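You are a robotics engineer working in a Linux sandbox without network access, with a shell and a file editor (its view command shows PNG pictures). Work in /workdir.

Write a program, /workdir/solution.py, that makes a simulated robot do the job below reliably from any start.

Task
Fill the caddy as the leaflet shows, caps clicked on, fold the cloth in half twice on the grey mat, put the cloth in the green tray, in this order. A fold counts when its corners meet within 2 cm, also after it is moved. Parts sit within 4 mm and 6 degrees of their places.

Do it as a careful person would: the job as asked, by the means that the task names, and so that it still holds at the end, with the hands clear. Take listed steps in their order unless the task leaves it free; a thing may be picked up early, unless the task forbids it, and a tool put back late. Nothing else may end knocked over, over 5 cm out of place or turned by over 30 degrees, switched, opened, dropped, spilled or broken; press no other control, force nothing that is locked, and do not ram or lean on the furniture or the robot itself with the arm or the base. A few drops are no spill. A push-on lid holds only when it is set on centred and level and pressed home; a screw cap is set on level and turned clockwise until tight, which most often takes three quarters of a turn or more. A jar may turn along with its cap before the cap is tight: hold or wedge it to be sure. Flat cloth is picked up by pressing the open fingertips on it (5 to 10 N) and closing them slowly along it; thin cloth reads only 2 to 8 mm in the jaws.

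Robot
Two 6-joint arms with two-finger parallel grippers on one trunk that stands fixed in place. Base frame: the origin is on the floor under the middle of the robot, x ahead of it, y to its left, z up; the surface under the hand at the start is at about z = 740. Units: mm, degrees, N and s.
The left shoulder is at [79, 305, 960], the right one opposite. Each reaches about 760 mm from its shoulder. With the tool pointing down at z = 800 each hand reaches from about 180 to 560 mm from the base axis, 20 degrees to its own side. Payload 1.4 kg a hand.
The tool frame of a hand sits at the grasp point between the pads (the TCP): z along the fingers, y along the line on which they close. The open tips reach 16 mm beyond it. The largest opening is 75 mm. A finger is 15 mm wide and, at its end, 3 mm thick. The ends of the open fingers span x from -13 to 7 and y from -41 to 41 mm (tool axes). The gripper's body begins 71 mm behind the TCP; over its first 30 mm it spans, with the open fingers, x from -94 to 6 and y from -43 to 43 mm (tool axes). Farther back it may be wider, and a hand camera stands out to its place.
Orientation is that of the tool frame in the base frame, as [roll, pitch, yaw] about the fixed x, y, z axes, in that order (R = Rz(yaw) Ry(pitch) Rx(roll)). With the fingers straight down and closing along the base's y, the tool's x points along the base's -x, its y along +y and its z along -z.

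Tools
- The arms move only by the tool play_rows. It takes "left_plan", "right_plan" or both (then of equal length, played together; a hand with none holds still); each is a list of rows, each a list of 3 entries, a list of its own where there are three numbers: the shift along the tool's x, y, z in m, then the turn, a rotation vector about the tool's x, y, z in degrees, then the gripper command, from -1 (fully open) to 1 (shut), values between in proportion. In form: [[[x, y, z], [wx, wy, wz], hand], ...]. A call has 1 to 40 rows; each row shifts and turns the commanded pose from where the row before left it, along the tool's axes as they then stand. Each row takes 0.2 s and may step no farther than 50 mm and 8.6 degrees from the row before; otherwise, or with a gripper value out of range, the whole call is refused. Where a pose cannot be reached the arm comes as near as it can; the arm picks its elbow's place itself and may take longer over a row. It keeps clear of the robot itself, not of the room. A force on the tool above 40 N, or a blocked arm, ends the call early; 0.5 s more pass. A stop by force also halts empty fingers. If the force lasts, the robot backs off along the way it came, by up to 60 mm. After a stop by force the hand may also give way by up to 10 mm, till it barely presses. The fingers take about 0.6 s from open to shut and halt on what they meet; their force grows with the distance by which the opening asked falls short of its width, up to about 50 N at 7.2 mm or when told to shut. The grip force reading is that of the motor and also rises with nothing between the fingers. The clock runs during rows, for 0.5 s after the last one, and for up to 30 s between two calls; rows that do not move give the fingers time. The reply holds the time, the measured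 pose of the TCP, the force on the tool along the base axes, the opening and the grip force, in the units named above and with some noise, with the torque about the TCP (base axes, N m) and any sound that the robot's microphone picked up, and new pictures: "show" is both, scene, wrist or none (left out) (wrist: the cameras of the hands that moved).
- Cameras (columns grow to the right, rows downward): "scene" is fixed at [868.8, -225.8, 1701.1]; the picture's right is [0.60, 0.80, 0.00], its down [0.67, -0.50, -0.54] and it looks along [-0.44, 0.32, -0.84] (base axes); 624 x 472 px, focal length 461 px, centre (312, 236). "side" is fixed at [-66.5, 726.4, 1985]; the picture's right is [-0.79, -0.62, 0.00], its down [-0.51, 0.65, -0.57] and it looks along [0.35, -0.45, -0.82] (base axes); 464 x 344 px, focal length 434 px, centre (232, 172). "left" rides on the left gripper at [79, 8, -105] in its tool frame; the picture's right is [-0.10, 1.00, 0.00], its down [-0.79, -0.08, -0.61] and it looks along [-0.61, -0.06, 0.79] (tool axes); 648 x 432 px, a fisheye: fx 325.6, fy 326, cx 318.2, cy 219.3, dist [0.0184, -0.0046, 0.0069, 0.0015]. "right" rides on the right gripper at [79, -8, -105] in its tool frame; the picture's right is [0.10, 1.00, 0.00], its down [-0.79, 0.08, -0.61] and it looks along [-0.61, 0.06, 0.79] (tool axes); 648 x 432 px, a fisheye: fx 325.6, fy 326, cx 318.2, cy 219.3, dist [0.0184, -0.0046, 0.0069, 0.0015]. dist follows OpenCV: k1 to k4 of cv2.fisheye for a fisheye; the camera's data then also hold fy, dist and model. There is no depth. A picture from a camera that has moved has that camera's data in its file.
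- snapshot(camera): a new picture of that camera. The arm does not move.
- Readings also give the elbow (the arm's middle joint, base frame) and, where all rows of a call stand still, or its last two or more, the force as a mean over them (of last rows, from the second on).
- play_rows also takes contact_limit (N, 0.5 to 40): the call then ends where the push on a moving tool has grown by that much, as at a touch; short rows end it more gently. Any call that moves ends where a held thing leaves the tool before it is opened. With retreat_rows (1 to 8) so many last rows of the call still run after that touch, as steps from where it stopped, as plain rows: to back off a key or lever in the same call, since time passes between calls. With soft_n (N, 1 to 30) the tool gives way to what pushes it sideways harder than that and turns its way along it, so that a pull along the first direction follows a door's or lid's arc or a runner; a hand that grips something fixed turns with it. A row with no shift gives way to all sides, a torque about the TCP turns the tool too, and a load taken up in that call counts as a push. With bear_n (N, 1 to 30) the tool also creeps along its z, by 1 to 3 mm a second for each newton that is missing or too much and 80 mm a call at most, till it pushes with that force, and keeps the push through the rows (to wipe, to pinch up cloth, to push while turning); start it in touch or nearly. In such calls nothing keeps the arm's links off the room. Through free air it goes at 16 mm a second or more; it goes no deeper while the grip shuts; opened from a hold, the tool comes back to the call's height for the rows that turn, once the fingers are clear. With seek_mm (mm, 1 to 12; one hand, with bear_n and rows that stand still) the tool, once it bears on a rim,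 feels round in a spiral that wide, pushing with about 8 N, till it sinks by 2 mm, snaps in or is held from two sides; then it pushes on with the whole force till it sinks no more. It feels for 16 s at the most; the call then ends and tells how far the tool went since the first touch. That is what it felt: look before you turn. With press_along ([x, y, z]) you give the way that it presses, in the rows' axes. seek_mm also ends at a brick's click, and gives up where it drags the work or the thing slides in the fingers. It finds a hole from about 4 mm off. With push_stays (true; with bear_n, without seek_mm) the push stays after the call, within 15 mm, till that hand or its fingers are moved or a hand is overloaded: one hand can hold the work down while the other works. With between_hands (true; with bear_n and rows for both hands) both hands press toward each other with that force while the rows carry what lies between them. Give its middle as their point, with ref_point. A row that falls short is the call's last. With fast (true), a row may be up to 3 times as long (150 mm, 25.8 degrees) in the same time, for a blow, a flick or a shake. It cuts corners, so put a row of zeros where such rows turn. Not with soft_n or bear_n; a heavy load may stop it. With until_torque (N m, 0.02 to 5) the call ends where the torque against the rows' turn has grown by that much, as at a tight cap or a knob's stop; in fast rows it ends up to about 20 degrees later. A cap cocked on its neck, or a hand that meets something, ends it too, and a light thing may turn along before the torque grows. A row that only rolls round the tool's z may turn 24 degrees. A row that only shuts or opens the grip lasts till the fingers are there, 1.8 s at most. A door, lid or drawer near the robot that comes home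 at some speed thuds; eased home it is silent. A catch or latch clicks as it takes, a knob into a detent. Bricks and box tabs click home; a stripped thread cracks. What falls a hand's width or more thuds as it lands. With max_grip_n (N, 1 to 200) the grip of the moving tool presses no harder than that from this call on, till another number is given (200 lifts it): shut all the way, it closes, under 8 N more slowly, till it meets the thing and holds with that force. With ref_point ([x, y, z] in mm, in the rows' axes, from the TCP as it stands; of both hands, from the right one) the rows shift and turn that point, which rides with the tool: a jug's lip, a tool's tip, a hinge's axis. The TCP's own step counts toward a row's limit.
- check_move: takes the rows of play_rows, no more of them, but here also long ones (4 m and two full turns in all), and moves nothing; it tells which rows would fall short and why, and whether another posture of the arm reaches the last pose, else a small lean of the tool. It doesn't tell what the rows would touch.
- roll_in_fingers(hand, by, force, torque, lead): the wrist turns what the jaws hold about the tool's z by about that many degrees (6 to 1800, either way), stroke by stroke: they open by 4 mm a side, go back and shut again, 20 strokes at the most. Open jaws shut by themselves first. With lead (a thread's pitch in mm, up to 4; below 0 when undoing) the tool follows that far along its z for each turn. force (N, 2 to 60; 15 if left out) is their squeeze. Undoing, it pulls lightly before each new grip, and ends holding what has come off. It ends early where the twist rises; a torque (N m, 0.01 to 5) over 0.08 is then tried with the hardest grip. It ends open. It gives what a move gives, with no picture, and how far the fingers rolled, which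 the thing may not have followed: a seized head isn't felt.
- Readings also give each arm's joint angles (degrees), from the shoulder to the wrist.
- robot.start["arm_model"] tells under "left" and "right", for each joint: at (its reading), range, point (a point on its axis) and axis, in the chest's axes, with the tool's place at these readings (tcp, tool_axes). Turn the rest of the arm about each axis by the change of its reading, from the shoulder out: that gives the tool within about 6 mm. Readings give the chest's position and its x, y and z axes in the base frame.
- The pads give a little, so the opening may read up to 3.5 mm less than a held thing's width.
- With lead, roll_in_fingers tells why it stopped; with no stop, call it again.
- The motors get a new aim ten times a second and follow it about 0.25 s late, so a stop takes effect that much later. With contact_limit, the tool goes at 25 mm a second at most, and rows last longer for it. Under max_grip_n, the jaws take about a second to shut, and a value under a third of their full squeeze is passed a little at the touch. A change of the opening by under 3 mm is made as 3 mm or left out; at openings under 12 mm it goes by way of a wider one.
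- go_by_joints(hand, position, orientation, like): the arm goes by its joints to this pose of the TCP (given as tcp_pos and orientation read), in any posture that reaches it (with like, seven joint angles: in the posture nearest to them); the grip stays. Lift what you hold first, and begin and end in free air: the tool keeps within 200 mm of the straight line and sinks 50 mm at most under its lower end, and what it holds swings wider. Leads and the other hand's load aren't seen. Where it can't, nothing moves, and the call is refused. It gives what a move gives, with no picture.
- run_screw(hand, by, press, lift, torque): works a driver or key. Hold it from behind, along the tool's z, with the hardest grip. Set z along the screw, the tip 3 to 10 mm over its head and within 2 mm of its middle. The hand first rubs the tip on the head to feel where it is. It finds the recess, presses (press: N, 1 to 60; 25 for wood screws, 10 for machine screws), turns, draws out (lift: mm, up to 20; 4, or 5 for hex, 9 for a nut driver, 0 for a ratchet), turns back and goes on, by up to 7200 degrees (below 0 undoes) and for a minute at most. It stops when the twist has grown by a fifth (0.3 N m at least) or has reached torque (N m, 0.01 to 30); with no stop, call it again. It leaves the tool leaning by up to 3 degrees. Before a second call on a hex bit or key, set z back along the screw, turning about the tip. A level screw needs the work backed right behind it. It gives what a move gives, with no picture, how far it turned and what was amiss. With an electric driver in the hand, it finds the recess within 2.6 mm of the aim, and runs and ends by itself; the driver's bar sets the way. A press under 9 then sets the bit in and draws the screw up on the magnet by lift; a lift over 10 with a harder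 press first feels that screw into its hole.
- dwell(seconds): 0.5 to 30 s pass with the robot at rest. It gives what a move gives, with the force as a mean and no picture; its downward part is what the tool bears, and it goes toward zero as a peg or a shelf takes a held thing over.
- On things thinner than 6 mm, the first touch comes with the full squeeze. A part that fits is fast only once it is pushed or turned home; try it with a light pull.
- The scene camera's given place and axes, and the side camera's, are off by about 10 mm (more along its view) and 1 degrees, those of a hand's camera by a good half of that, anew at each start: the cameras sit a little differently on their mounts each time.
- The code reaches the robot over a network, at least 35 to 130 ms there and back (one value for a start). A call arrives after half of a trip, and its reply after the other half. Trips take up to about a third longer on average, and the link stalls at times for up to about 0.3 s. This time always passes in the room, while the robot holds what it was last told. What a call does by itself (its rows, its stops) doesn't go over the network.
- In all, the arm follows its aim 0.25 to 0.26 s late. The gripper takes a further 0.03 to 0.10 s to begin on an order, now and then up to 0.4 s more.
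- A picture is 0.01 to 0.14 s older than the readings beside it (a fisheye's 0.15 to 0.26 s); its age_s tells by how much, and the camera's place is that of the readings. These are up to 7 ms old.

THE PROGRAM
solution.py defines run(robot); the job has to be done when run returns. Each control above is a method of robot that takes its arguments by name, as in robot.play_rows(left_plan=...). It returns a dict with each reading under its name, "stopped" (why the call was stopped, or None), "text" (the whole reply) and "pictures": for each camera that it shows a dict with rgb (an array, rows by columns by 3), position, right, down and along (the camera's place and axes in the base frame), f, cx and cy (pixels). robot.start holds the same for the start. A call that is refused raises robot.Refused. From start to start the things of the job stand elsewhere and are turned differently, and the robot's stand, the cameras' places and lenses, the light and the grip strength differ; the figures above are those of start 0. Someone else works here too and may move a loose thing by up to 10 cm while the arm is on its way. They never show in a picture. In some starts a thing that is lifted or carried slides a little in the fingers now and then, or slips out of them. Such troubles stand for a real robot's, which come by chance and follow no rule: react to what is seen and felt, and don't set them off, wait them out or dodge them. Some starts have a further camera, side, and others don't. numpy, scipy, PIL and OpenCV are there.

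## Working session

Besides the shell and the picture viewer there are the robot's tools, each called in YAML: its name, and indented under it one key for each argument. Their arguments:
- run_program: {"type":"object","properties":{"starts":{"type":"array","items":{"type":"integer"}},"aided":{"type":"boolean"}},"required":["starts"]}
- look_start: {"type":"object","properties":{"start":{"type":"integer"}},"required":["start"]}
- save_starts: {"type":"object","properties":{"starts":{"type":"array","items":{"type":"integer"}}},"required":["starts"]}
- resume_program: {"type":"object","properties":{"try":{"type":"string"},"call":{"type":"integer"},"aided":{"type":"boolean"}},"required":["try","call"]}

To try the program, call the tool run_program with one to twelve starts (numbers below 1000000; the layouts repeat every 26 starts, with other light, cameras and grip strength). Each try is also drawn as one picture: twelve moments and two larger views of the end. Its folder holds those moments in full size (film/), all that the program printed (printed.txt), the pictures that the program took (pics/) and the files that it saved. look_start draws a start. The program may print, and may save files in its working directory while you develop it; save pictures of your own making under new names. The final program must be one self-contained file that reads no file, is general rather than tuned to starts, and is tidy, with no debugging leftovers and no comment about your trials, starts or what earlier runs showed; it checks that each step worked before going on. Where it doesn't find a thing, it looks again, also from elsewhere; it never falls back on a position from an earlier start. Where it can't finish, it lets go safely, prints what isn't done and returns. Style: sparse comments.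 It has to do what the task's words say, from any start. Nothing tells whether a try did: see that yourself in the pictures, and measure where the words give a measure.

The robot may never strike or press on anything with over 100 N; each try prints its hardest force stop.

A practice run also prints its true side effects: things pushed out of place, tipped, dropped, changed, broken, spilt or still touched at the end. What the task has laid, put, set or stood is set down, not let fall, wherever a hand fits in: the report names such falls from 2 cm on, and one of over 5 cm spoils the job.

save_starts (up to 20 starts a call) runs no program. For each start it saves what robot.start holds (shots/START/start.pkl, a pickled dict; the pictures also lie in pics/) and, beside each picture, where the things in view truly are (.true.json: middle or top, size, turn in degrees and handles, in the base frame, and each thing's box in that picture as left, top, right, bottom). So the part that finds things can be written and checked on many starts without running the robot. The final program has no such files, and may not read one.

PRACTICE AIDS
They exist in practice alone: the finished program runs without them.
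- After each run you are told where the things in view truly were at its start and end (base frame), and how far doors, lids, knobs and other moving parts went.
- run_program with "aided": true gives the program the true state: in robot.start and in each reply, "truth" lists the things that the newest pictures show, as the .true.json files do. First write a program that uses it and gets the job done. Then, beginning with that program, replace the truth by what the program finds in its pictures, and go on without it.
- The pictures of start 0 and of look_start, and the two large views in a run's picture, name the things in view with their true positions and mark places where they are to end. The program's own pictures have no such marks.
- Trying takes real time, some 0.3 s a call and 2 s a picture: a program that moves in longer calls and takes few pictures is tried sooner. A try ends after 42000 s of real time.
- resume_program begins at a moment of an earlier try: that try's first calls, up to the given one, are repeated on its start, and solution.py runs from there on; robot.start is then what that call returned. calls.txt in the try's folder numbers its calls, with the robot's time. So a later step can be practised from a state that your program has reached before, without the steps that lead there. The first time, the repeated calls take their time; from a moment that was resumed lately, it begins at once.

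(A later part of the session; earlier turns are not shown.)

View /workdir/tmp/a.png

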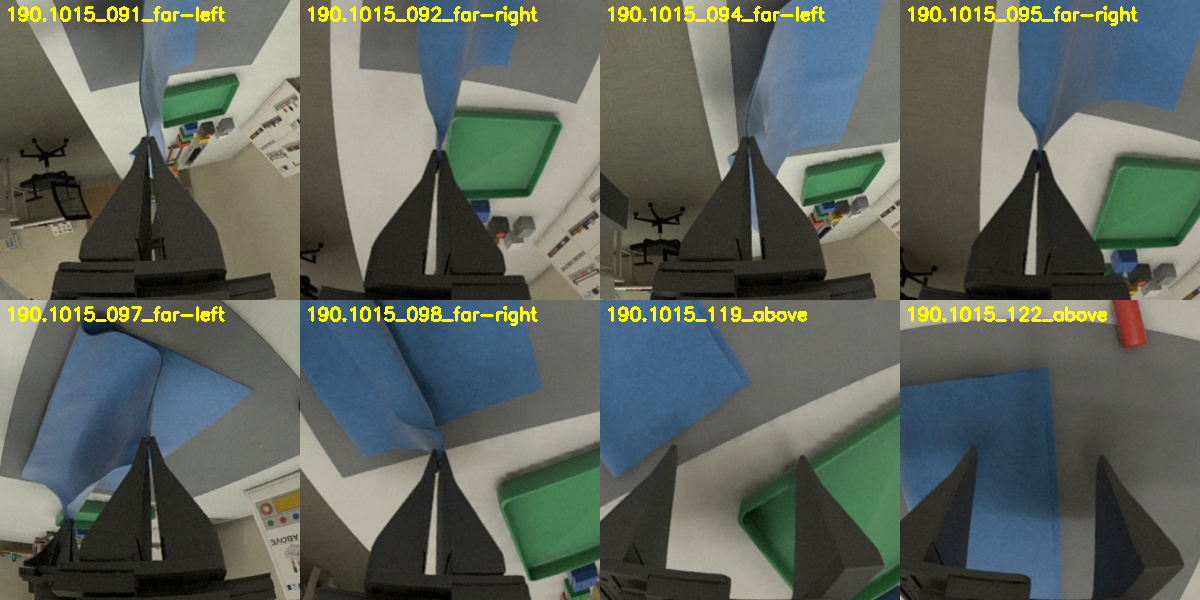

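```bash
cd /workdir && cat > t178.py <<'EOF'
import sys,glob,re,numpy as np
rows=[]
for r in sys.argv[1:]:
  for d in sorted(glob.glob(f'runs/{r}_start*')):
    try: L=[re.sub(r' +',' ',l).strip() for l in open(d+'/out.txt',errors='ignore')]
    except: continue
    s=int(d.split('start')[1].split('_')[0])
    i=[k for k,l in enumerate(L) if l.startswith('FOLD_ONCE')]; site=[l for l in L if l.startswith('site')]
    at=[np.array(re.findall(r'-?\d+',l),float) for l in L if l.startswith('at [')]
    if not i or not site or len(at)!=3: continue
    sx,sy,syaw=map(int,re.findall(r'-?\d+',site[0])); un=''.join('U' if 'UNSEEN' in l else '.' for l in L if l.startswith('far'))
    f=lambda a:'%3d,%3d,%2d'%((a[0]+a[2])/2-sx,(a[1]+a[3])/2-sy,np.degrees(np.arctan2(a[2]-a[0],a[1]-a[3]))-syaw)
    p=[l for l in L[i[0]:] if l.startswith('pinch')]; ra=[l for l in L[i[0]:] if l.startswith('raised')]
    if not p or not ra: continue
    p=p[0].split(); dr=[l for l in L if l.startswith('drape')]
    rows.append((s%26,'L%-2d %s.%-4d site %3d %3d %3d %s %s | %s | pick %s%-2s slid %4s r%s skew %s'%(s%26,d[5:8],s,sx,sy,syaw,un,f(at[0]),f(at[2]),p[1][0],p[3],p[-3],ra[0].split('|')[1].replace(' ',''),dr[0].split()[2] if dr else '')))
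for r in sorted(rows): print(r[1])
EOF
python3 t178.py '18[4-9]' '19*' | awk '{k=$1; if (c[k]++<2 || k=="L1" || k=="L18") print}'
```

```text
L0  184.1014 site -15   7   0 .U....  33, -2,-1 |  -6,-10,-1 | pick l10 slid -0.4 r1,-2,0 skew -4
L1  184.1015 site -30  -8   4 UU....  15,  7, 0 |  19,-14,-3 | pick r21 slid -1.4 r7,-7,8 skew -33
L1  185.1015 site -30  -8   4 UU....  15,  7, 0 |  22,-12,-3 | pick r21 slid -1.0 r9,-7,7 skew -34
L1  186.1015 site -30  -8   4 UU....  15,  7, 0 |  16,-17,-3 | pick r18 slid  2.9 r6,-7,19 skew -34
L1  190.1015 site -30  -8   4 UUU...  15,  7, 0 |  34,  6, 1 | pick r24 slid  6.3 r16,-12,15 skew -36
L2  184.1016 site   0   7   0 ......  41,-13,-1 |  -3,  5,-2 | pick l10 slid -0.3 r-1,1,0 skew 4
L3  184.1017 site  15   7  -8 ......  33,-24,-3 |  -8,  0,-5 | pick l11 slid  2.0 r0,-2,0 skew -5
L3  185.1017 site -15  -8   2 ......  32,-19,-3 |  -7,  0,-7 | pick l10 slid  0.5 r1,-1,1 skew -3
L4  184.1018 site   0   7   0 ......  43, -5, 0 |  -2,  3, 0 | pick l10 slid -0.9 r-42,-41,31 skew -7
L5  184.1019 site  15  -8  10 ......  36, -7, 0 | -12, -3,-1 | pick r11 slid  2.0 r8,-8,7 skew -4
L5  185.1019 site   0   7   0 ......  40,-11,-1 |  -7,  0,-2 | pick r11 slid  4.4 r0,-1,1 skew -4
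L6  184.1020 site  15   7   2 ......   8, 16, 5 |  -5,  9, 7 | pick l10 slid -0.6 r1,-2,2 skew -11
L6  186.1020 site  15   7   2 ......  16, 22, 5 |  -7, 11, 7 | pick l12 slid  7.5 r-10,-54,79 skew -15
L7  184.1021 site -15  22   2 ......  35,-22,-5 |  -9, -2,-5 | pick l10 slid -0.1 r0,-1,3 skew -9
L7  185.1021 site -15  22   2 ......  33,-20,-5 |  -8, -1,-7 | pick l10 slid -0.5 r0,-1,0 skew -9
L8  184.1022 site -15   7   0 ......  44, -3, 0 |  -4,  3, 0 | pick l10 slid -1.9 r1,-2,-1 skew -9
L8  186.1022 site -15   7   0 ......  44, -7, 0 |  -6,  2, 0 | pick l10 slid -2.6 r1,-2,0 skew -8
L9  184.1023 site   0   7  -2 .U....  33, -3, 0 |  -1,-10, 0 | pick l10 slid -0.2 r-0,-1,1 skew -3
L9  185.1023 site   0   7  -2 ......  35,-16, 0 |  -7,  0, 0 | pick l10 slid -0.2 r0,0,1 skew -3
L10 184.1024 site   0  -8   0 ......  38, -6, 0 |  -1,  1,-1 | pick l10 slid  1.4 r0,-1,-2 skew -4
L11 184.1025 site -15   7   0 ......  37,-14,-1 |  -7,  0,-3 | pick l10 slid -0.4 r0,0,-1 skew -6
L11 186.1025 site -15   7   0 ......  36,-15,-1 |  -9, -1,-4 | pick l10 slid -0.9 r-1,0,0 skew -5
L12 186.1000 site -15  22   2 .U....  36,  4,-5 |   3, -1, 0 | pick l10 slid  2.3 r1,-2,1 skew -9
L12 189.142  site -15  -8 -10 .U....  35, -3,-2 |   7, -5, 1 | pick l10 slid  0.7 r-1,0,-1 skew -9
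L13 185.1001 site   0   7   0 ......  39,-18,-2 |  -8,  1,-3 | pick l10 slid  0.3 r2,-4,0 skew -4
L13 186.1001 site   0   7   0 ......  41, -9, 0 |   0,  5, 0 | pick l10 slid -2.1 r0,-1,0 skew -7
L14 189.144  site   0   7   0 ......  51,  5, 2 |  -2,  5, 2 | pick l10 slid -0.7 r0,0,3 skew -6
L15 185.1003 site -15   7   0 ......  35,-18,-2 |  -7,  0,-4 | pick l10 slid  1.7 r1,-2,0 skew -6
L15 189.145  site -15   7   0 ......  31,-18,-1 |  -8, -1,-5 | pick l10 slid  0.5 r0,-1,1 skew -6
L16 187.1004 site  15  22  -3 ......  53,  2, 5 |   0,  4, 4 | pick r7  slid -3.4 r0,1,10 skew -5
L16 187.1030 site  15   7  -3 ......  41,-19, 0 |  -8, -1,-1 | pick r8  slid  3.3 r-2,2,4 skew -3
L17 185.1005 site -15   7  -3 ......  33,-19, 1 |  -6, -3, 0 | pick l10 slid -0.3 r-49,-37,20 skew -13
L17 186.1005 site -15   7  -3 ......  32,-19, 0 |  -7,  0,-1 | pick l10 slid -0.8 r-0,-1,1 skew -14
L18 189.148  site -30  22   0 ......  37,-13,-1 |  -5,  0,-3 | pick l14 slid  4.4 r0,-2,11 skew -11
L18 190.1006 site -30  22   0 .U....  32, -1,-1 |   0,-10,-2 | pick l15 slid  2.4 r4,-6,15 skew -10
L19 185.1007 site -15  22   0 ......  35,-19,-3 |  -8, -1,-3 | pick l11 slid  1.3 r0,-2,-1 skew -7
L19 189.149  site -15  22   0 ......  36,-19,-2 |  -8, -1,-3 | pick l10 slid  0.7 r1,-2,0 skew -8
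L20 186.1008 site  15  22   0 ......  37,-13,-2 |  -5, -1,-3 | pick l10 slid -0.1 r-1,0,0 skew 4
L20 187.1008 site  15  22   0 ......  41, -9, 0 |  -6,  4,-1 | pick l9  slid -3.6 r-2,1,1 skew 2
L21 185.1009 site -15   7   0 ......  32,-21,-2 |  -7, -1,-4 | pick l10 slid -0.4 r1,-2,0 skew -8
L21 190.1009 site -15   7   0 ......  55,  6, 2 |  -3,  7, 2 | pick l10 slid -1.0 r0,-2,2 skew -9
L23 185.1011 site -15  -8   0 ......  35,-16,-1 |  -9, -2,-4 | pick r9  slid -1.3 r-4,-12,-16 skew -3
L24 186.1012 site  15  -8   2 ......  33,-21,-4 | -11, -2,-6 | pick r10 slid  1.1 r-1,1,-2 skew -3
L25 185.1013 site -15  -8   0 ......  33,-21,-1 |  -9, -4,-3 | pick l10 slid  0.1 r-55,-44,43 skew -3
L25 186.1013 site -15  -8   0 ......  36,-23,-1 |  -4, -5,-6 | pick l9  slid -0.3 r1,-2,1 skew -4
```

```bash
cd /workdir && ls && wc -l src/* && cat var.sh && cat build.py | head -60
```

```text
at.sh
bot.py
build.py
cad.py
cal5.py
camlib.py
cm.sh
cs.sh
ctl.py
ctl2.py
ctl3.py
cv.sh
cx.py
cy.sh
cz.sh
det.sh
dev
ds.py
e1.py
ed.py
exp1.py
exp2.py
exp3.py
f1.py
f2.py
f2.sh
f3.sh
fake.py
fin.py
fit1.py
fit2.py
fl.sh
fr.sh
jl.py
layouts.py
lg.sh
lib.py
mk.py
mock.py
mont.py
np.sh
off.py
ortho.py
out.txt
pics
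pm.py
reach.sh
rr.py
rs.sh
runs
sfm.py
shots
show.py
sm.sh
solution.py
src
start0
t1.py
t10.py
t100.py
t101.py
t102.py
t103.py
t104.py
t105.py
t106.py
t107.py
t108.py
t109.py
t11.py
t110.py
t111.py
t112.py
t113.py
t114.py
t115.py
t116.py
t117.py
t118.py
t119.py
t12.py
t120.py
t121.py
t122.py
t123.py
t124.py
t125.py
t126.py
t127.py
t128.py
t129.py
t13.py
t130.py
t131.py
t132.py
t133.py
t134.py
t135.py
t136.py
t137.py
t138.py
t139.py
t14.py
t140.py
t141.py
t142.py
t143.py
t144.py
t145.py
t146.py
t147.py
t148.py
t149.py
t15.py
t150.py
t151.py
t152.py
t153.py
t154.py
t155.py
t156.py
t157.py
t158.py
t159.py
t16.py
t160.py
t161.py
t162.py
t163.py
t164.py
t165.py
t166.py
t167.py
t168.py
t169.py
t17.py
t170.py
t171.py
t172.py
t173.py
t174.py
t175.py
t176.py
t177.py
t178.py
t2.py
t20.py
t21.py
t22.py
t23.py
t24.py
t25.py
t26.py
t27.py
t28.py
t3.py
t30.py
t31.py
t32.py
t33.py
t34.py
t4.py
t40.py
t41.py
t42.py
t43.py
t44.py
t5.py
t6.py
t60.py
t61.py
t62.py
t63.py
t64.py
t65.py
t66.py
t67.py
t7.py
t70.py
t71.py
t72.py
t73.py
t74.py
t75.py
t76.py
t77.py
t78.py
t79.py
t8.py
t80.py
t81.py
t82.py
t83.py
t84.py
t85.py
t86.py
t87.py
t88.py
t89.py
t9.py
t90.py
t91.py
t92.py
t93.py
t94.py
t95.py
t96.py
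t97.py
t98.py
t99.py
tmp
tp.py
tp2.py
tp3.py
tp4.py
tp5.py
tp6.py
tr.py
tt.py
tw.sh
tz.py
uv.sh
var.sh
zo.sh
zr.sh
   110 src/a_kin.py
   109 src/b_shapes.py
   153 src/c_arm.py
   190 src/d_view.py
   156 src/e_calib.py
   239 src/f_things.py
   152 src/g_motion.py
   109 src/h_survey.py
   198 src/i_plan.py
   341 src/j_hands.py
   165 src/k_caddy.py
   233 src/l_pinch.py
   403 src/m_cloth.py
    39 src/n_run.py
  2597 total
#!/bin/bash
# var.sh FROM 'variants' builds...
echo "$1" > tmp/from; echo "$2" > tmp/variants; rm -rf tmp/lock; mkdir tmp/lock; shift 2; python3 build.py "$@"
import sys,glob
parts=[open(f).read().strip('\n') for f in sorted(glob.glob('/workdir/src/[a-z]_*.py'))]
def inline(text):
    import re
    while True:
        m=re.search(r"\bK\('\w+', ",text)
        if not m: return text
        depth,k=1,m.end()
        while depth: depth+={'(':1,')':-1}.get(text[k],0); k+=1
        text=text[:m.start()]+text[m.end():k-1]+text[k:]
def join(parts): return '\n\n\n'.join(parts)+'\n'
open('/workdir/lib.py','w').write(join(parts+[open('/workdir/dev/rec.py').read()]))
if len(sys.argv)>1 and sys.argv[1]=='final': open('/workdir/solution.py','w').write(inline(''.join(l for l in join(parts).splitlines(True) if not l.rstrip().endswith('# dev'))))
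elif len(sys.argv)>1: open('/workdir/solution.py','w').write(join(parts+[open('/workdir/dev/'+f+'.py').read() for f in ['rec']+sys.argv[1:]]))
```

```bash
cd /workdir && grep -n "def " src/m_cloth.py
```

```text
11:    def near_corners(self):
25:    def draw_in(self, corners):
40:    def holding(self, arm, spot, way, pitch=0., also=(), lean=0.):
47:    def pick(self, arm, corner, edges, depth, layers, facings):
49:        def place():
79:    def unroll(self, hinges, layers):
85:        def poses(short, *ups):
108:    def facings(self, arm, edge):
116:    def take_corners(self, corners, edge):
140:    def site(self):
154:    def far_corners(self, corners, radius):
164:    def stretched(self, edge, back, up, yaw):
170:    def spread(self, edge, *vias):
173:    def fold_once(self):
196:    def fold_again(self):
230:    def even_up(self, arm, corner, edges, inset, leeway, below, ways=np.eye(3)):
256:    def left_behind(self, view, corner, inward, share=.5):
262:    def tray_place(self):
265:    def tray_grip(self, place, goal):
278:    def shift_tray(self, goal):
300:    def dock(self, corner):
307:    def trailing(self, spot, way, vias):
311:    def all_lifted(self, corner, edges):
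321:    def nip(self, corner, edges):
347:    def tow(self):
366:    def tips(self, corner, edges):
378:    def flatten(self, corner, out):
391:    def stow(self):
```

```bash
cd /workdir && cat src/m_cloth.py
```

```text
SIDE = 308.
HAND = {'left': 1, 'right': -1}
PEEL = [(-215, 35, 100, 45), (-170, 65, 105, 35), (-125, 75, 95, 5), (-70, 55, 80, -35), (-40, 25, 72, -45), (-15, 10, 40, -45)]
TWO_PLIES = 1.85
WALL = Pose([-99.5, 0, 14])


class Folder(Pincher):
    """Folds the cloth and puts it into the tray."""

    def near_corners(self):
        """The left and the right corner of the edge that faces the robot."""
        views, (x, y, _) = [], self.mat.p
        for arm in self.arms * 3:
            views += self.tour(arm, self.on_mat(-80, 60 * HAND[arm.side]), 4)
            with suppress(Stuck):
                outline, cut = cloth_outline(views, Map(x - 260, x + 300, y - 320, y + 320, 2), MAT + 2)
                corners = corners_of(outline)
                left, right = map(level, np.roll(corners, -np.argmax(corners @ [-1, 1]), 0)[:2])
                if not cut.any() and abs(norm(left - right) - SIDE) < 25:
                    self.park(arm)
                    return {self.left: left, self.right: right}
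        raise Stuck('the cloth was not found lying open')

    def draw_in(self, corners):
        """Slides the cloth till its left corner lies clear of the mat's rim and within easy reach; tells whether it had to."""
        corner, left = corners[self.left], unit(corners[self.left] - corners[self.right])
        x, y, _ = (self.mat.inv() * Pose(corner)).p
        beyond = norm((corner - SHOULDER['left'])[:2]) - 505
        shift = self.on_mat(max(x, K('inx', -155)), max(y, min(y + beyond, 165))) - corner
        if norm(shift) < 20:
            return False
        spot = corner + K('iny', 130) * np.cross(left, UP) - 35 * left + THICK[1] * UP
        arm = min(self.arms, key=lambda arm: norm(spot - SHOULDER[arm.side]))
        self.pat(arm, spot, heading(0), K('inf', 3.5), shift)
        self.tell('drawn%.0f,%.0f' % tuple(shift[:2]), None, self.look(arm))  # dev
        self.park(arm)
        return True

    def holding(self, arm, spot, way, pitch=0., also=(), lean=0.):
        """The pose that brings the held cloth to a spot."""
        pose = lambda shifts: self.posture(arm, spot, way, arm.facing, range(-60, 61, 3), pitch, 10, shifts, range(-40, 41, 10), False, lean=lean)
        with suppress(Stuck):
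            return pose(also)
        return pose(())

    def pick(self, arm, corner, edges, depth, layers, facings):
        """Looks at a corner, whose edges face two ways, and scoops it up; returns its place and whether it is held."""
        def place():
            options = []
            for twist, facing in product(range(-40, 41, 8), facings):
                with suppress(Stuck):
                    way = rot(2, twist) @ -unit(sum(edges))
                    tool, width = self.astride(arm, corner, way, facing, depth, layers)
                    options.append((slant(tool) ** 2 + .7 * (layers * twist) ** 2 + 500 * (facing != facings[0]), facing, tool, way, width))
            if not options:
                raise Stuck('the cloth is out of reach')
            _, arm.facing, *stance = min(options, key=lambda option: option[0])
            return stance

        for aside in (0, 30, 0, -30, 0):
            tool, _, width = place()
            with suppress(Stuck):
                self.hover(arm, tool.shifted(abs(aside) * UP - aside * level(tool.R[:, 0], 0)), width)
            view = self.look(arm)
            seen = cloth_corner([view], corner, *edges, self.ground(corner) + 2 * layers - 1, 60)
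            self.tell('end ' + arm.side, seen, view)  # dev
            if seen is not None:
                miss = seen - corner
                corner = seen if layers == 1 else corner + miss * min(.4, 4 / max(norm(miss), 1))
                if not aside and (layers > 1 or norm(miss) < 15):
                    break
        facings = [arm.facing]
        tool, way, width = place()
        if jaw(width) != arm.grip:
            self.grip(arm, width)
        return corner, way, self.scoop(arm, tool, way, layers)

    def unroll(self, hinges, layers):
        """Sets the held pleats down, each at a spot and facing a way; the front finger lets go, and the rear one combs and presses them flat."""
        low, wide = 4 + 3 * layers, 42
        tools = {arm: self.holding(arm, spot + low * UP, way, also=[(norm(self.insets[arm]) + 6 + 4 * layers) * way], lean=K('lean', 6)) for arm, (spot, way) in hinges.items()}
        rears = {arm: TIP - [0, np.copysign(wide / 2, tools[arm].R[:, 1] @ way), 0] for arm, (_, way) in hinges.items()}

        def poses(short, *ups):
            return {arm: [(tools[arm] * Pose(TIP - rears[arm])).shifted(max(norm(self.insets[arm]) - short, 0) * way + up * UP) for up in ups]
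                    for arm, (_, way) in hinges.items()}

        persist(self.carry, {arm: [tool] for arm, tool in tools.items()}, free=False)
        for arm, tool in tools.items():
            persist(self.settle, arm, (tool * Pose(TIP)).p, TIP, 1.5, 2)
        self.tell('laid%.0f' % slant(tool)); self.rear('laid', hinges)  # dev
        comb = K('comb', 1) if layers > 1 else -2
        persist(self.play, {arm: [arm.order] for arm in hinges}, [jaw(13)])
        persist(self.carry, poses(np.inf, comb, comb), 6, wide)
        for arm, (tool,) in poses(np.inf, comb).items():
            self.settle(arm, (tool * Pose(rears[arm])).p, rears[arm], 1.5, 1)
        self.rear('open', hinges)  # dev
        for short in K('combs', (12,)) if layers > 1 else K('comb1', (19, 12)):
            self.carry(poses(short, comb, comb, 1 - low), 5, free=False)
            self.play({arm: np.linspace(arm.order, self.bearing_on(arm, -K('iron', 1.5) * UP, rears[arm]), 4)[1:] for arm in hinges})
            self.rear('iron', hinges)  # dev
            self.carry(poses(short, 3, 3), 5, free=False)
        for arm in hinges:
            self.rise(arm)
        self.rear('up', hinges, layers > 1)  # dev

    def facings(self, arm, edge):
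        """The ways round in which a hand may take its corner to lay it at an edge."""
        hand = arm.facing = HAND[arm.side]
        with suppress(Stuck):
            if slant(self.holding(arm, (edge * Pose([0, hand * SIDE / 2, 7])).p, edge.R @ heading(45 * hand))) < 25:
                return -hand, hand
        return [-hand]

    def take_corners(self, corners, edge):
        """Each hand takes a near corner and they pull the edge between them taut."""
        axes = rot(2, bearing(corners[self.left] - corners[self.right]) - 90)
        (ahead, left, _), insets = axes.T, {}
        for more in (0, 2, 4, 6, 12, 20):
            for arm in [arm for arm in self.arms if arm not in insets]:
                hand = HAND[arm.side]
                corners[arm], _, held = self.pick(arm, corners[arm], (-ahead, hand * left), K('h', 30.5) - 1.5 * hand + more, 1, self.facings(arm, edge))
                if held:
                    insets[arm] = level(arm.grasp - corners[arm], 0) @ axes
                else:
                    self.rise(arm)
            if len(insets) == 2:
                down = {arm: arm.tool() for arm in self.arms}
                with suppress(Slipped):
                    self.carry({arm: [down[arm].shifted(30 * UP + HAND[arm.side] * left * shift) for shift in (0, 12)] for arm in self.arms}, free=False)
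                log('   insets', *[v[:2].round() for v in insets.values()], 'span %.0f' % ((self.tip(self.left) - self.tip(self.right)) @ left))  # dev
                insets = {arm: inset for arm, inset in insets.items() if arm.opening > HELD + .15}
                if len(insets) == 2:
                    self.insets, self.span = insets, norm(self.tip(self.left) - self.tip(self.right))
                    return
                self.carry({arm: [down[arm].shifted((3 if arm in insets else 30) * UP)] for arm in self.arms})
        raise Stuck('a corner of the cloth could not be picked up')

    def site(self):
        """Where the cloth's far edge is to lie, and the arm that then best reaches both its ends."""
        options = []
        for arm, x, y, yaw in product(self.arms, (15, 0, -15, -30), (-8, 7, 22), (0, -10, 10)):
            edge = self.mat * flat(x, y, 0, yaw)
            left, right = edge.carry(np.array([[0, SIDE / 2, 0], [0, -SIDE / 2, 0]]))
            tilt = lambda arm, spot, yaw, facing, *leans: slant(self.posture(arm, spot, edge.R @ heading(yaw), facing, *leans, width=60, twists=(-15, 0, 15)))
            cost = (x / 6) ** 4 + .3 * (y - 7) ** 2 + 2 * yaw ** 2 + 4 * max(445 - min(left[0], right[0]), 0) ** 2 + .7 * max(right[0] - 520, 0) ** 2
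            with suppress(Stuck):
                if all(cost < option[0] for option in options):
                    tilts = np.array([tilt(self.left, left + 20 * heading(60), 45, -1), 2.5 * tilt(arm, left, -135, 1, [0]), tilt(arm, right, -45, 1)])
                    options.append((cost + tilts @ tilts, edge, arm))
        return min(options, key=lambda option: option[0], default=(0, self.mat, self.left))[1:]

    def far_corners(self, corners, radius):
        left = unit(corners[self.left] - corners[self.right])
        for arm in self.arms:
            view = self.look(arm)
            seen = cloth_corner([view], corners[arm], np.cross(left, UP), HAND[arm.side] * left, MAT + 1, radius)
            self.tell('far ' + arm.side, seen, view)  # dev
            corners[arm] = corners[arm] if seen is None else seen
        log('  at', *(self.mat.inv().carry(np.array(list(corners.values())))[:, :2].round()))  # dev
        return Pose(sum(corners.values()) / 2, rot(2, bearing(corners[self.left] - corners[self.right]) - 90))

    def stretched(self, edge, back, up, yaw):
        """Where each hand holds its corner, and the way it faces, so far back and up from where the held edge is to lie."""
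        middle = sum(self.insets.values())[1] / 2 - K('bias', 4)
        return {arm: ((edge * Pose([-back - self.insets[arm][0], middle + HAND[arm.side] * self.span / 2, up])).p,
                      edge.R @ heading(HAND[arm.side] * yaw)) for arm in self.arms}

    def spread(self, edge, *vias):
        self.carry({arm: [self.holding(arm, *self.stretched(edge, *via)[arm]) for via in vias] for arm in self.arms}, 12, free=False)

    def fold_once(self):
        """Both hands take the near corners, draw the cloth to the near part of the mat and lay them on the far ones."""
        self.fixtures[0] = box(-2000, 2000, -2000, 2000, 0, TABLE + 22)
        goal, self.peeler = self.site()
        log('   site', (self.mat.inv() * goal).p[:2], round(bearing(goal.R[:, 0])), self.peeler.side)  # dev
        corners = self.near_corners()
        self.take_corners(self.near_corners() if self.draw_in(corners) else corners, goal)
        goal = goal * flat(-5, 6, 0, 5)
        corners = {arm: (goal * Pose([20, HAND[arm.side] * SIDE / 2, 0])).p for arm in self.arms}
        self.spread(goal, (50, 235, 0))
        miss = (goal.inv() * self.far_corners(corners, 70)).p
        self.spread(goal * flat(-np.clip(miss[0], 10, 70), -np.clip(miss[1], -30, 30), 0), (50, 235, 0), (105, 165, 0))
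        self.spread(self.far_corners(corners, 70), (135, 130, 10), (65, 62, 32))
        edge = self.far_corners(corners, 40)
        self.spread(edge, (20, 22, 45))
        self.unroll(self.stretched(edge, K('short', 4), 0, 45), 1)
        self.ends = corners
        self.tell('opened')  # dev
        ahead, left, _ = edge.R.T
        self.even_up(self.right, corners[self.right], (ahead, -left), 3, 6.5, 1, np.outer(left, left))
        top, _ = self.even_up(self.peeler, corners[self.left], (ahead, left), 11, K('close1', 8), 1)
        self.excess = np.clip(top + 11, 0, 8)

    def fold_again(self):
        """One hand peels the left end over: first toward the crease, which flips the end, then out to the right corners."""
        arm, corner, target = self.peeler, self.ends[self.left], self.ends[self.right]
        across = unit(target - corner)
        ahead = np.cross(UP, across)
        self.park(self.other(arm))
        for depth in K('deep', (35.5, 38, 44, 50)):
            corner, way, held = self.pick(arm, corner, (ahead, -across), depth, 2, [1])
            down = arm.tool()
            self.tell('scooped')  # dev
            persist(self.carry, {arm: [down.shifted(22 * UP + 2 * way), self.holding(arm, level(arm.grasp + 17 * way, MAT + 62), way)]}, 12)
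            view = self.look(arm)
            self.tell('raised', None, view)  # dev
            if held and (arm.opening > TWO_PLIES or depth > 46) and not self.left_behind(view, corner + 25 * way, way):
                break
            persist(self.carry, {arm: [down.shifted(22 * UP + 9 * way), down.shifted(2 * UP + 6 * way)]}, 8, free=False)
            persist(self.carry, {arm: [down.shifted(4 * UP + way * (6 - depth / 2))]}, 5, depth)
            self.rise(arm)
            self.excess = min(self.excess + 4, 8)
        else:
            raise Stuck('the two left corners could not be picked up')
        inset = self.insets[arm] = level(arm.grasp - corner, 0)
        out = unit(ahead + across)
        hinge = target + (inset @ ahead + K('hx', -2)) * ahead - (inset @ across - K('hy', 0)) * across
        hinge -= out * (self.excess + np.interp(slant(self.holding(arm, hinge + 10 * UP, out)), [5, 15, 45], K('hu', [6, 12, 26])))
        log('   inset %.0f %.0f excess %.0f' % (inset @ ahead, inset @ across, self.excess))  # dev
        for on, back, up, yaw in K('peel', PEEL)[:-1] * K('film', 0): self.carry({arm: [self.holding(arm, hinge + on * across - back * ahead + up * UP, rot(2, -yaw) @ across)]}, 12); self.tell('via')  # dev
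        if K('film', 0): _K['peel'] = K('peel', PEEL)[-1:]  # dev
        self.carry({arm: [self.holding(arm, hinge + on * across - back * ahead + up * UP, rot(2, -yaw) @ across) for on, back, up, yaw in K('peel', PEEL)]}, K('step', 12))
        if K('film', 0): self.tell('via')  # dev
        self.unroll({arm: (hinge, out)}, 2)
        tips = self.even_up(self.right, target, (ahead, across), K('in2', -1) + self.excess / 2, K('close', 6), 3)
        self.stack = target + np.clip(np.mean(tips), -4, 0) * out, (ahead, across)

    def even_up(self, arm, corner, edges, inset, leeway, below, ways=np.eye(3)):
        """Slides the top layer till its tip lies so far inside the corner of the layers below.

        Returns how far beyond that corner the top layer and the outermost one then reach."""
        out, tips = unit(sum(edges)), (-inset, 0)
        self.park(self.other(arm))
        with suppress(Stuck):
            for tries_left in range(K('slides', 1) + below, -1, -1):
                view = self.watch(arm, corner - 15 * out)
                outmost, top = cloth_corner([view], corner, *edges, corner[2] + 3), top_corner(view, corner, out, 14 + 6 * below)
                self.tell('above', None, view); C = self.corners(); lo, hi = (2, 3) if norm(C[0] - C[1]) < 150 else (3, 0) if norm(C[3] - corner) < 100 else (2, 1)  # dev
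                uv = lambda p: None if p is None else (np.array([out, np.cross(UP, out)]) @ (p - C[lo])).round()  # dev
                log('    c%d%d' % (lo, hi), uv(corner), 'outmost', uv(outmost), 'top', uv(top), uv(C[hi])); top = level(C[hi], corner[2]) if K('truth', 0) else top  # dev
                outmost = corner if outmost is None else level(outmost, corner[2])
                if below == 1 and max(edges @ (outmost - corner)) > 3.5:
                    top = outmost
                if top is None:
                    break
                tips = ([top, outmost] - corner) @ out
                spare = max(tips[1] - 6, 0) * (norm(outmost - top) > 8)
                shift = ways @ (corner + np.clip(tips[0], -inset - spare, -inset) * out - top)
                if norm(shift) < leeway or not tries_left:
                    break
                self.pat(arm, top - 28 * out + 4 * UP, out, K('fs', 1.), shift * min(1, 18 / norm(shift)))
        return tips

    def left_behind(self, view, corner, inward, share=.5):
        """Tells whether a picture still shows cloth where a corner lay."""
        spots = corner + np.concatenate([depth * rot(2, np.arange(-30, 31, 10)) @ unit(inward) for depth in (12, 15, 18)])
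        log('   blue %.2f' % blueness(view, spots), view.sees(spots).sum())  # dev
        return blueness(view, spots) > share

    def tray_place(self):
        return flat(*self.tray.pose.p[:2], TABLE, (bearing(self.tray.pose.R[:, 0]) + 45) % 90 - 45)

    def tray_grip(self, place, goal):
        """The poses in which the right hand holds the tray's near wall before and after it has slid, and turned as far as may be."""
        arm, options, shift = self.right, [], goal.p - place.p
        for facing in (1, -1):
            with suppress(Stuck):
                tool = self.posture(arm, (place * WALL).p, place.R[:, 0], facing, also=[40 * UP, 1.1 * shift, shift + 40 * UP], width=26, skip=[self.tray])
                for part in (1, .5, 0):
                    end = Pose(goal.p, rot(2, part * bearing(goal.R[:, 0] @ place.R)) @ place.R) * place.inv() * tool
                    options += [(slant(tool) - 60 * part - 5 * facing, tool, end)] * bool(arm.slack(arm.joints(end)) > 2)
        if not options:
            raise Stuck('the tray is out of reach')
        return min(options, key=lambda option: option[0])[1:]

    def shift_tray(self, goal):
        arm = self.right
        for attempt in range(5):
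            self.park(self.left)
            place = self.tray_place()
            if norm(goal.p - place.p) < 22 + 2 * attempt and abs(bearing(goal.R[:, 0] @ place.R)) < 11 + 3 * attempt:
                return
            tool, end = self.tray_grip(place, goal)
            self.grip(arm, 26)
            self.travel(arm, arm.joints(tool * Pose(-35 * UP)))
            self.settle(arm, (tool * Pose(TIP - 30 * UP)).p, TIP, 2)
            with suppress(Halted):
                self.glide(arm, tool, 10)
                self.grip(arm, 0, 6, max_grip_n=12)
                self.glide(arm, end, 8, False)
            self.tray.pose = (end * tool.inv() * self.tray.pose).shifted(level(self.tip(arm) - (end * Pose(TIP)).p, 0))
            self.grip(arm, 26)
            self.glide(arm, arm.tool() * Pose(-40 * UP))
            self.find(self.tray)
            log('   tray tilt %.0f' % slant(tool), (self.tray_place().p - goal.p)[:2].round(), '%.0f -> %.0f (%.0f)' % tuple(bearing(p.R[:, 0]) for p in (place, self.tray_place(), goal)))  # dev
        raise Stuck('the tray could not be slid along')

    def dock(self, corner):
        """A place for the tray beside the mat, within reach and with its diagonal toward the pack."""
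        y = self.on_mat(0, -322)[1]
        easy, utmost = SHOULDER['right'][0] + np.sqrt(np.square([490, 512]) - (y - SHOULDER['right'][1]) ** 2)
        x = np.clip(self.tray.pose.p[0], min(corner[0] + 70, easy), np.clip(corner[0] + 70, easy, utmost))
        return flat(x, y, TABLE, np.clip(.4 * (bearing([x, y] - corner[:2]) + 45), -14, 0))

    def trailing(self, spot, way, vias):
        """Poses, so far back and up from a spot, in which the right hand holds the corners along the slope of the pack behind them."""
        return [self.holding(self.right, spot - back * way + up * UP, np.cross(UP, way), pitch=K('pitch', 27) + up * K('slope', .25)) for back, up in vias]

    def all_lifted(self, corner, edges):
        """The left camera looks under the lifted corners for one that has stayed."""
        out, stayed = unit(sum(edges)), False
        with suppress(Stuck):
            view = self.watch(self.left, corner, 130 * edges[0] - 310 * edges[1] + 250 * UP)
            self.tell('lifted', None, view)  # dev
            stayed = self.left_behind(view, corner - 3 * out, rot(2, -12) @ -out, .8)
        self.park(self.left)
        return not stayed

    def nip(self, corner, edges):
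        """The right hand takes the very tips of the corners between its fingers, which twists them but leaves no crease."""
        arm, out = self.right, unit(sum(edges))
        arm.facing = -1
        grip = lambda spot, width: self.posture(arm, spot, np.cross(UP, out), -1, [0], K('pitch', 27), width, [40 * UP], (0, -8, 8, -16, 16))
        for depth, force in zip(K('d', (6, 9, 12, 16)), K('fn', (3.5, 6, 8, 8))):
            self.hover(arm, grip(corner - depth * out, 70), 70)
            view = self.look(arm)
            outmost = cloth_corner([view], corner, *edges, MAT + 5)
            self.tell('stack', [corner] + [outmost] * (outmost is not None), view)  # dev
            outmost = corner if outmost is None else outmost
            spot = corner - depth * out
            width = np.clip(26 + 2.83 * max(edges @ (outmost - spot)), 50, 72)
            self.grip(arm, width)
            if self.straddle(arm, grip(spot, width), force) and (arm.opening > TWO_PLIES or depth > 8):
                self.tell('gripped')  # dev
                gripped, down, lift = arm.opening, arm.tool(), self.trailing(level(self.tip(arm)), out, K('lift', [(0, 20), (6, 45), (20, 70)]))
                with suppress(Slipped):
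                    self.carry({arm: lift}, 8)
                    if arm.opening > HELD and (2.55 > arm.opening > gripped - .4 or self.all_lifted(corner, edges)):
                        return
                    self.carry({arm: lift[::-1] + [down.shifted(2 * UP)]}, 8, free=False)
            self.carry({arm: [arm.tool()] * 4}, 5, 45)
            self.rise(arm)
        raise Stuck('the corners of the pack could not be picked up')

    def tow(self):
        """Draws the pack low over the rim into the tray, so that the upper layers ride along, and lets go."""
        arm, start, tray = self.right, level(self.tip(self.right), TABLE + 4), self.tray_place()
        way = tray.R @ heading(-45)
        skew = bearing(tray.p + 112 * way - start) - bearing(way)
        spot = level(tray.p + K('corner', 110) * rot(2, np.clip(skew / 4, -3, 3)) @ way, TABLE + 4)
        last, high = rot(2, -skew / 3) @ way, K('high', 75)
        first = spot - 105 * last - start
        log('   drape skew %.0f' % skew, 'tilt %.0f' % slant(self.trailing(spot, way, [(0, 7)])[0]))  # dev
        self.carry({arm: self.trailing(start, unit(first), [(-25, high), (20 - norm(first), high)])
                    + self.trailing(spot, last, [(85, high - 15), (30, 35)]) + self.trailing(spot, way, [(0, 7), (0, K('drop', -2))])}, 12, free=False)
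        self.turned = rot(2, bearing(way) + skew / 4 + 45)  # dev
        self.tell('down')  # dev
        self.grip(arm, 28)
        spot = level(self.tip(arm), TABLE + 4)
        self.carry({arm: self.trailing(spot, way, [(0, 22), (0, 57)])})
        self.tell('freed')  # dev
        return spot, way

    def tips(self, corner, edges):
        """How high the corners stand, and how far the top one lies from the outermost; from two pictures."""
        out = unit(sum(edges))
        views = [self.watch(self.right, corner, offset) for offset in (170 * (UP - out), 200 * UP)]
        aslant, above = [cloth_corner([view], corner + 20 * out, *edges, corner[2], 70) for view in views]
        self.tell('aslant', None, views[0])  # dev
        if above is None:
            raise Stuck('the corners were not seen')
        aslant, top = corner + 60 * out if aslant is None else aslant, top_corner(views[1], corner, out, 32)
        slopes = [(tip - view.pose.p) @ out / (view.pose.p - corner)[2] for tip, view in zip((aslant, above), views)]
        return (above - aslant) @ out / (slopes[1] - slopes[0]), 0 * UP if top is None else level(top - above, 0)

    def flatten(self, corner, out):
        """Smooths the corners if they stand up or have parted, and evens them up."""
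        edges = rot(2, np.array([45, -45])) @ out
        height, lag = self.tips(corner, edges)
        log('    height %.0f lag %.0f %.0f' % (height, norm(lag), lag @ out), (self.corners()[[2, 1, 0, 3], 2] - corner[2]).round())  # dev
        if height > K('stand', 18):
            self.pat(self.right, corner - K('patat', 2) * out + 3 * UP, out, K('patf', 2.5))
            self.tell('patted')  # dev
            height, lag = self.tips(corner, edges)
            log('    height %.0f lag %.0f %.0f' % (height, norm(lag), lag @ out), (self.corners()[[2, 1, 0, 3], 2] - corner[2]).round())  # dev
        if norm(lag) > 12:
            self.even_up(self.right, corner, edges, K('in3', 2), K('close3', 7), 3)

    def stow(self):
        """The right hand draws the tray within reach, tows the pack into it and slides it back."""
        corner, edges = self.stack
        self.find(self.tray)
        home = self.tray_place()
        self.shift_tray(self.dock(corner))
        self.nip(corner, edges)
        corner, out = self.tow()
        with suppress(Stuck):
            self.flatten(corner, out)
        self.shift_tray(home)
        if blueness(self.find(self.tray), self.tray.pose.carry(circle(0, 0, 8, 45))) < .8:
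            raise Stuck('the cloth does not lie in the tray')
```

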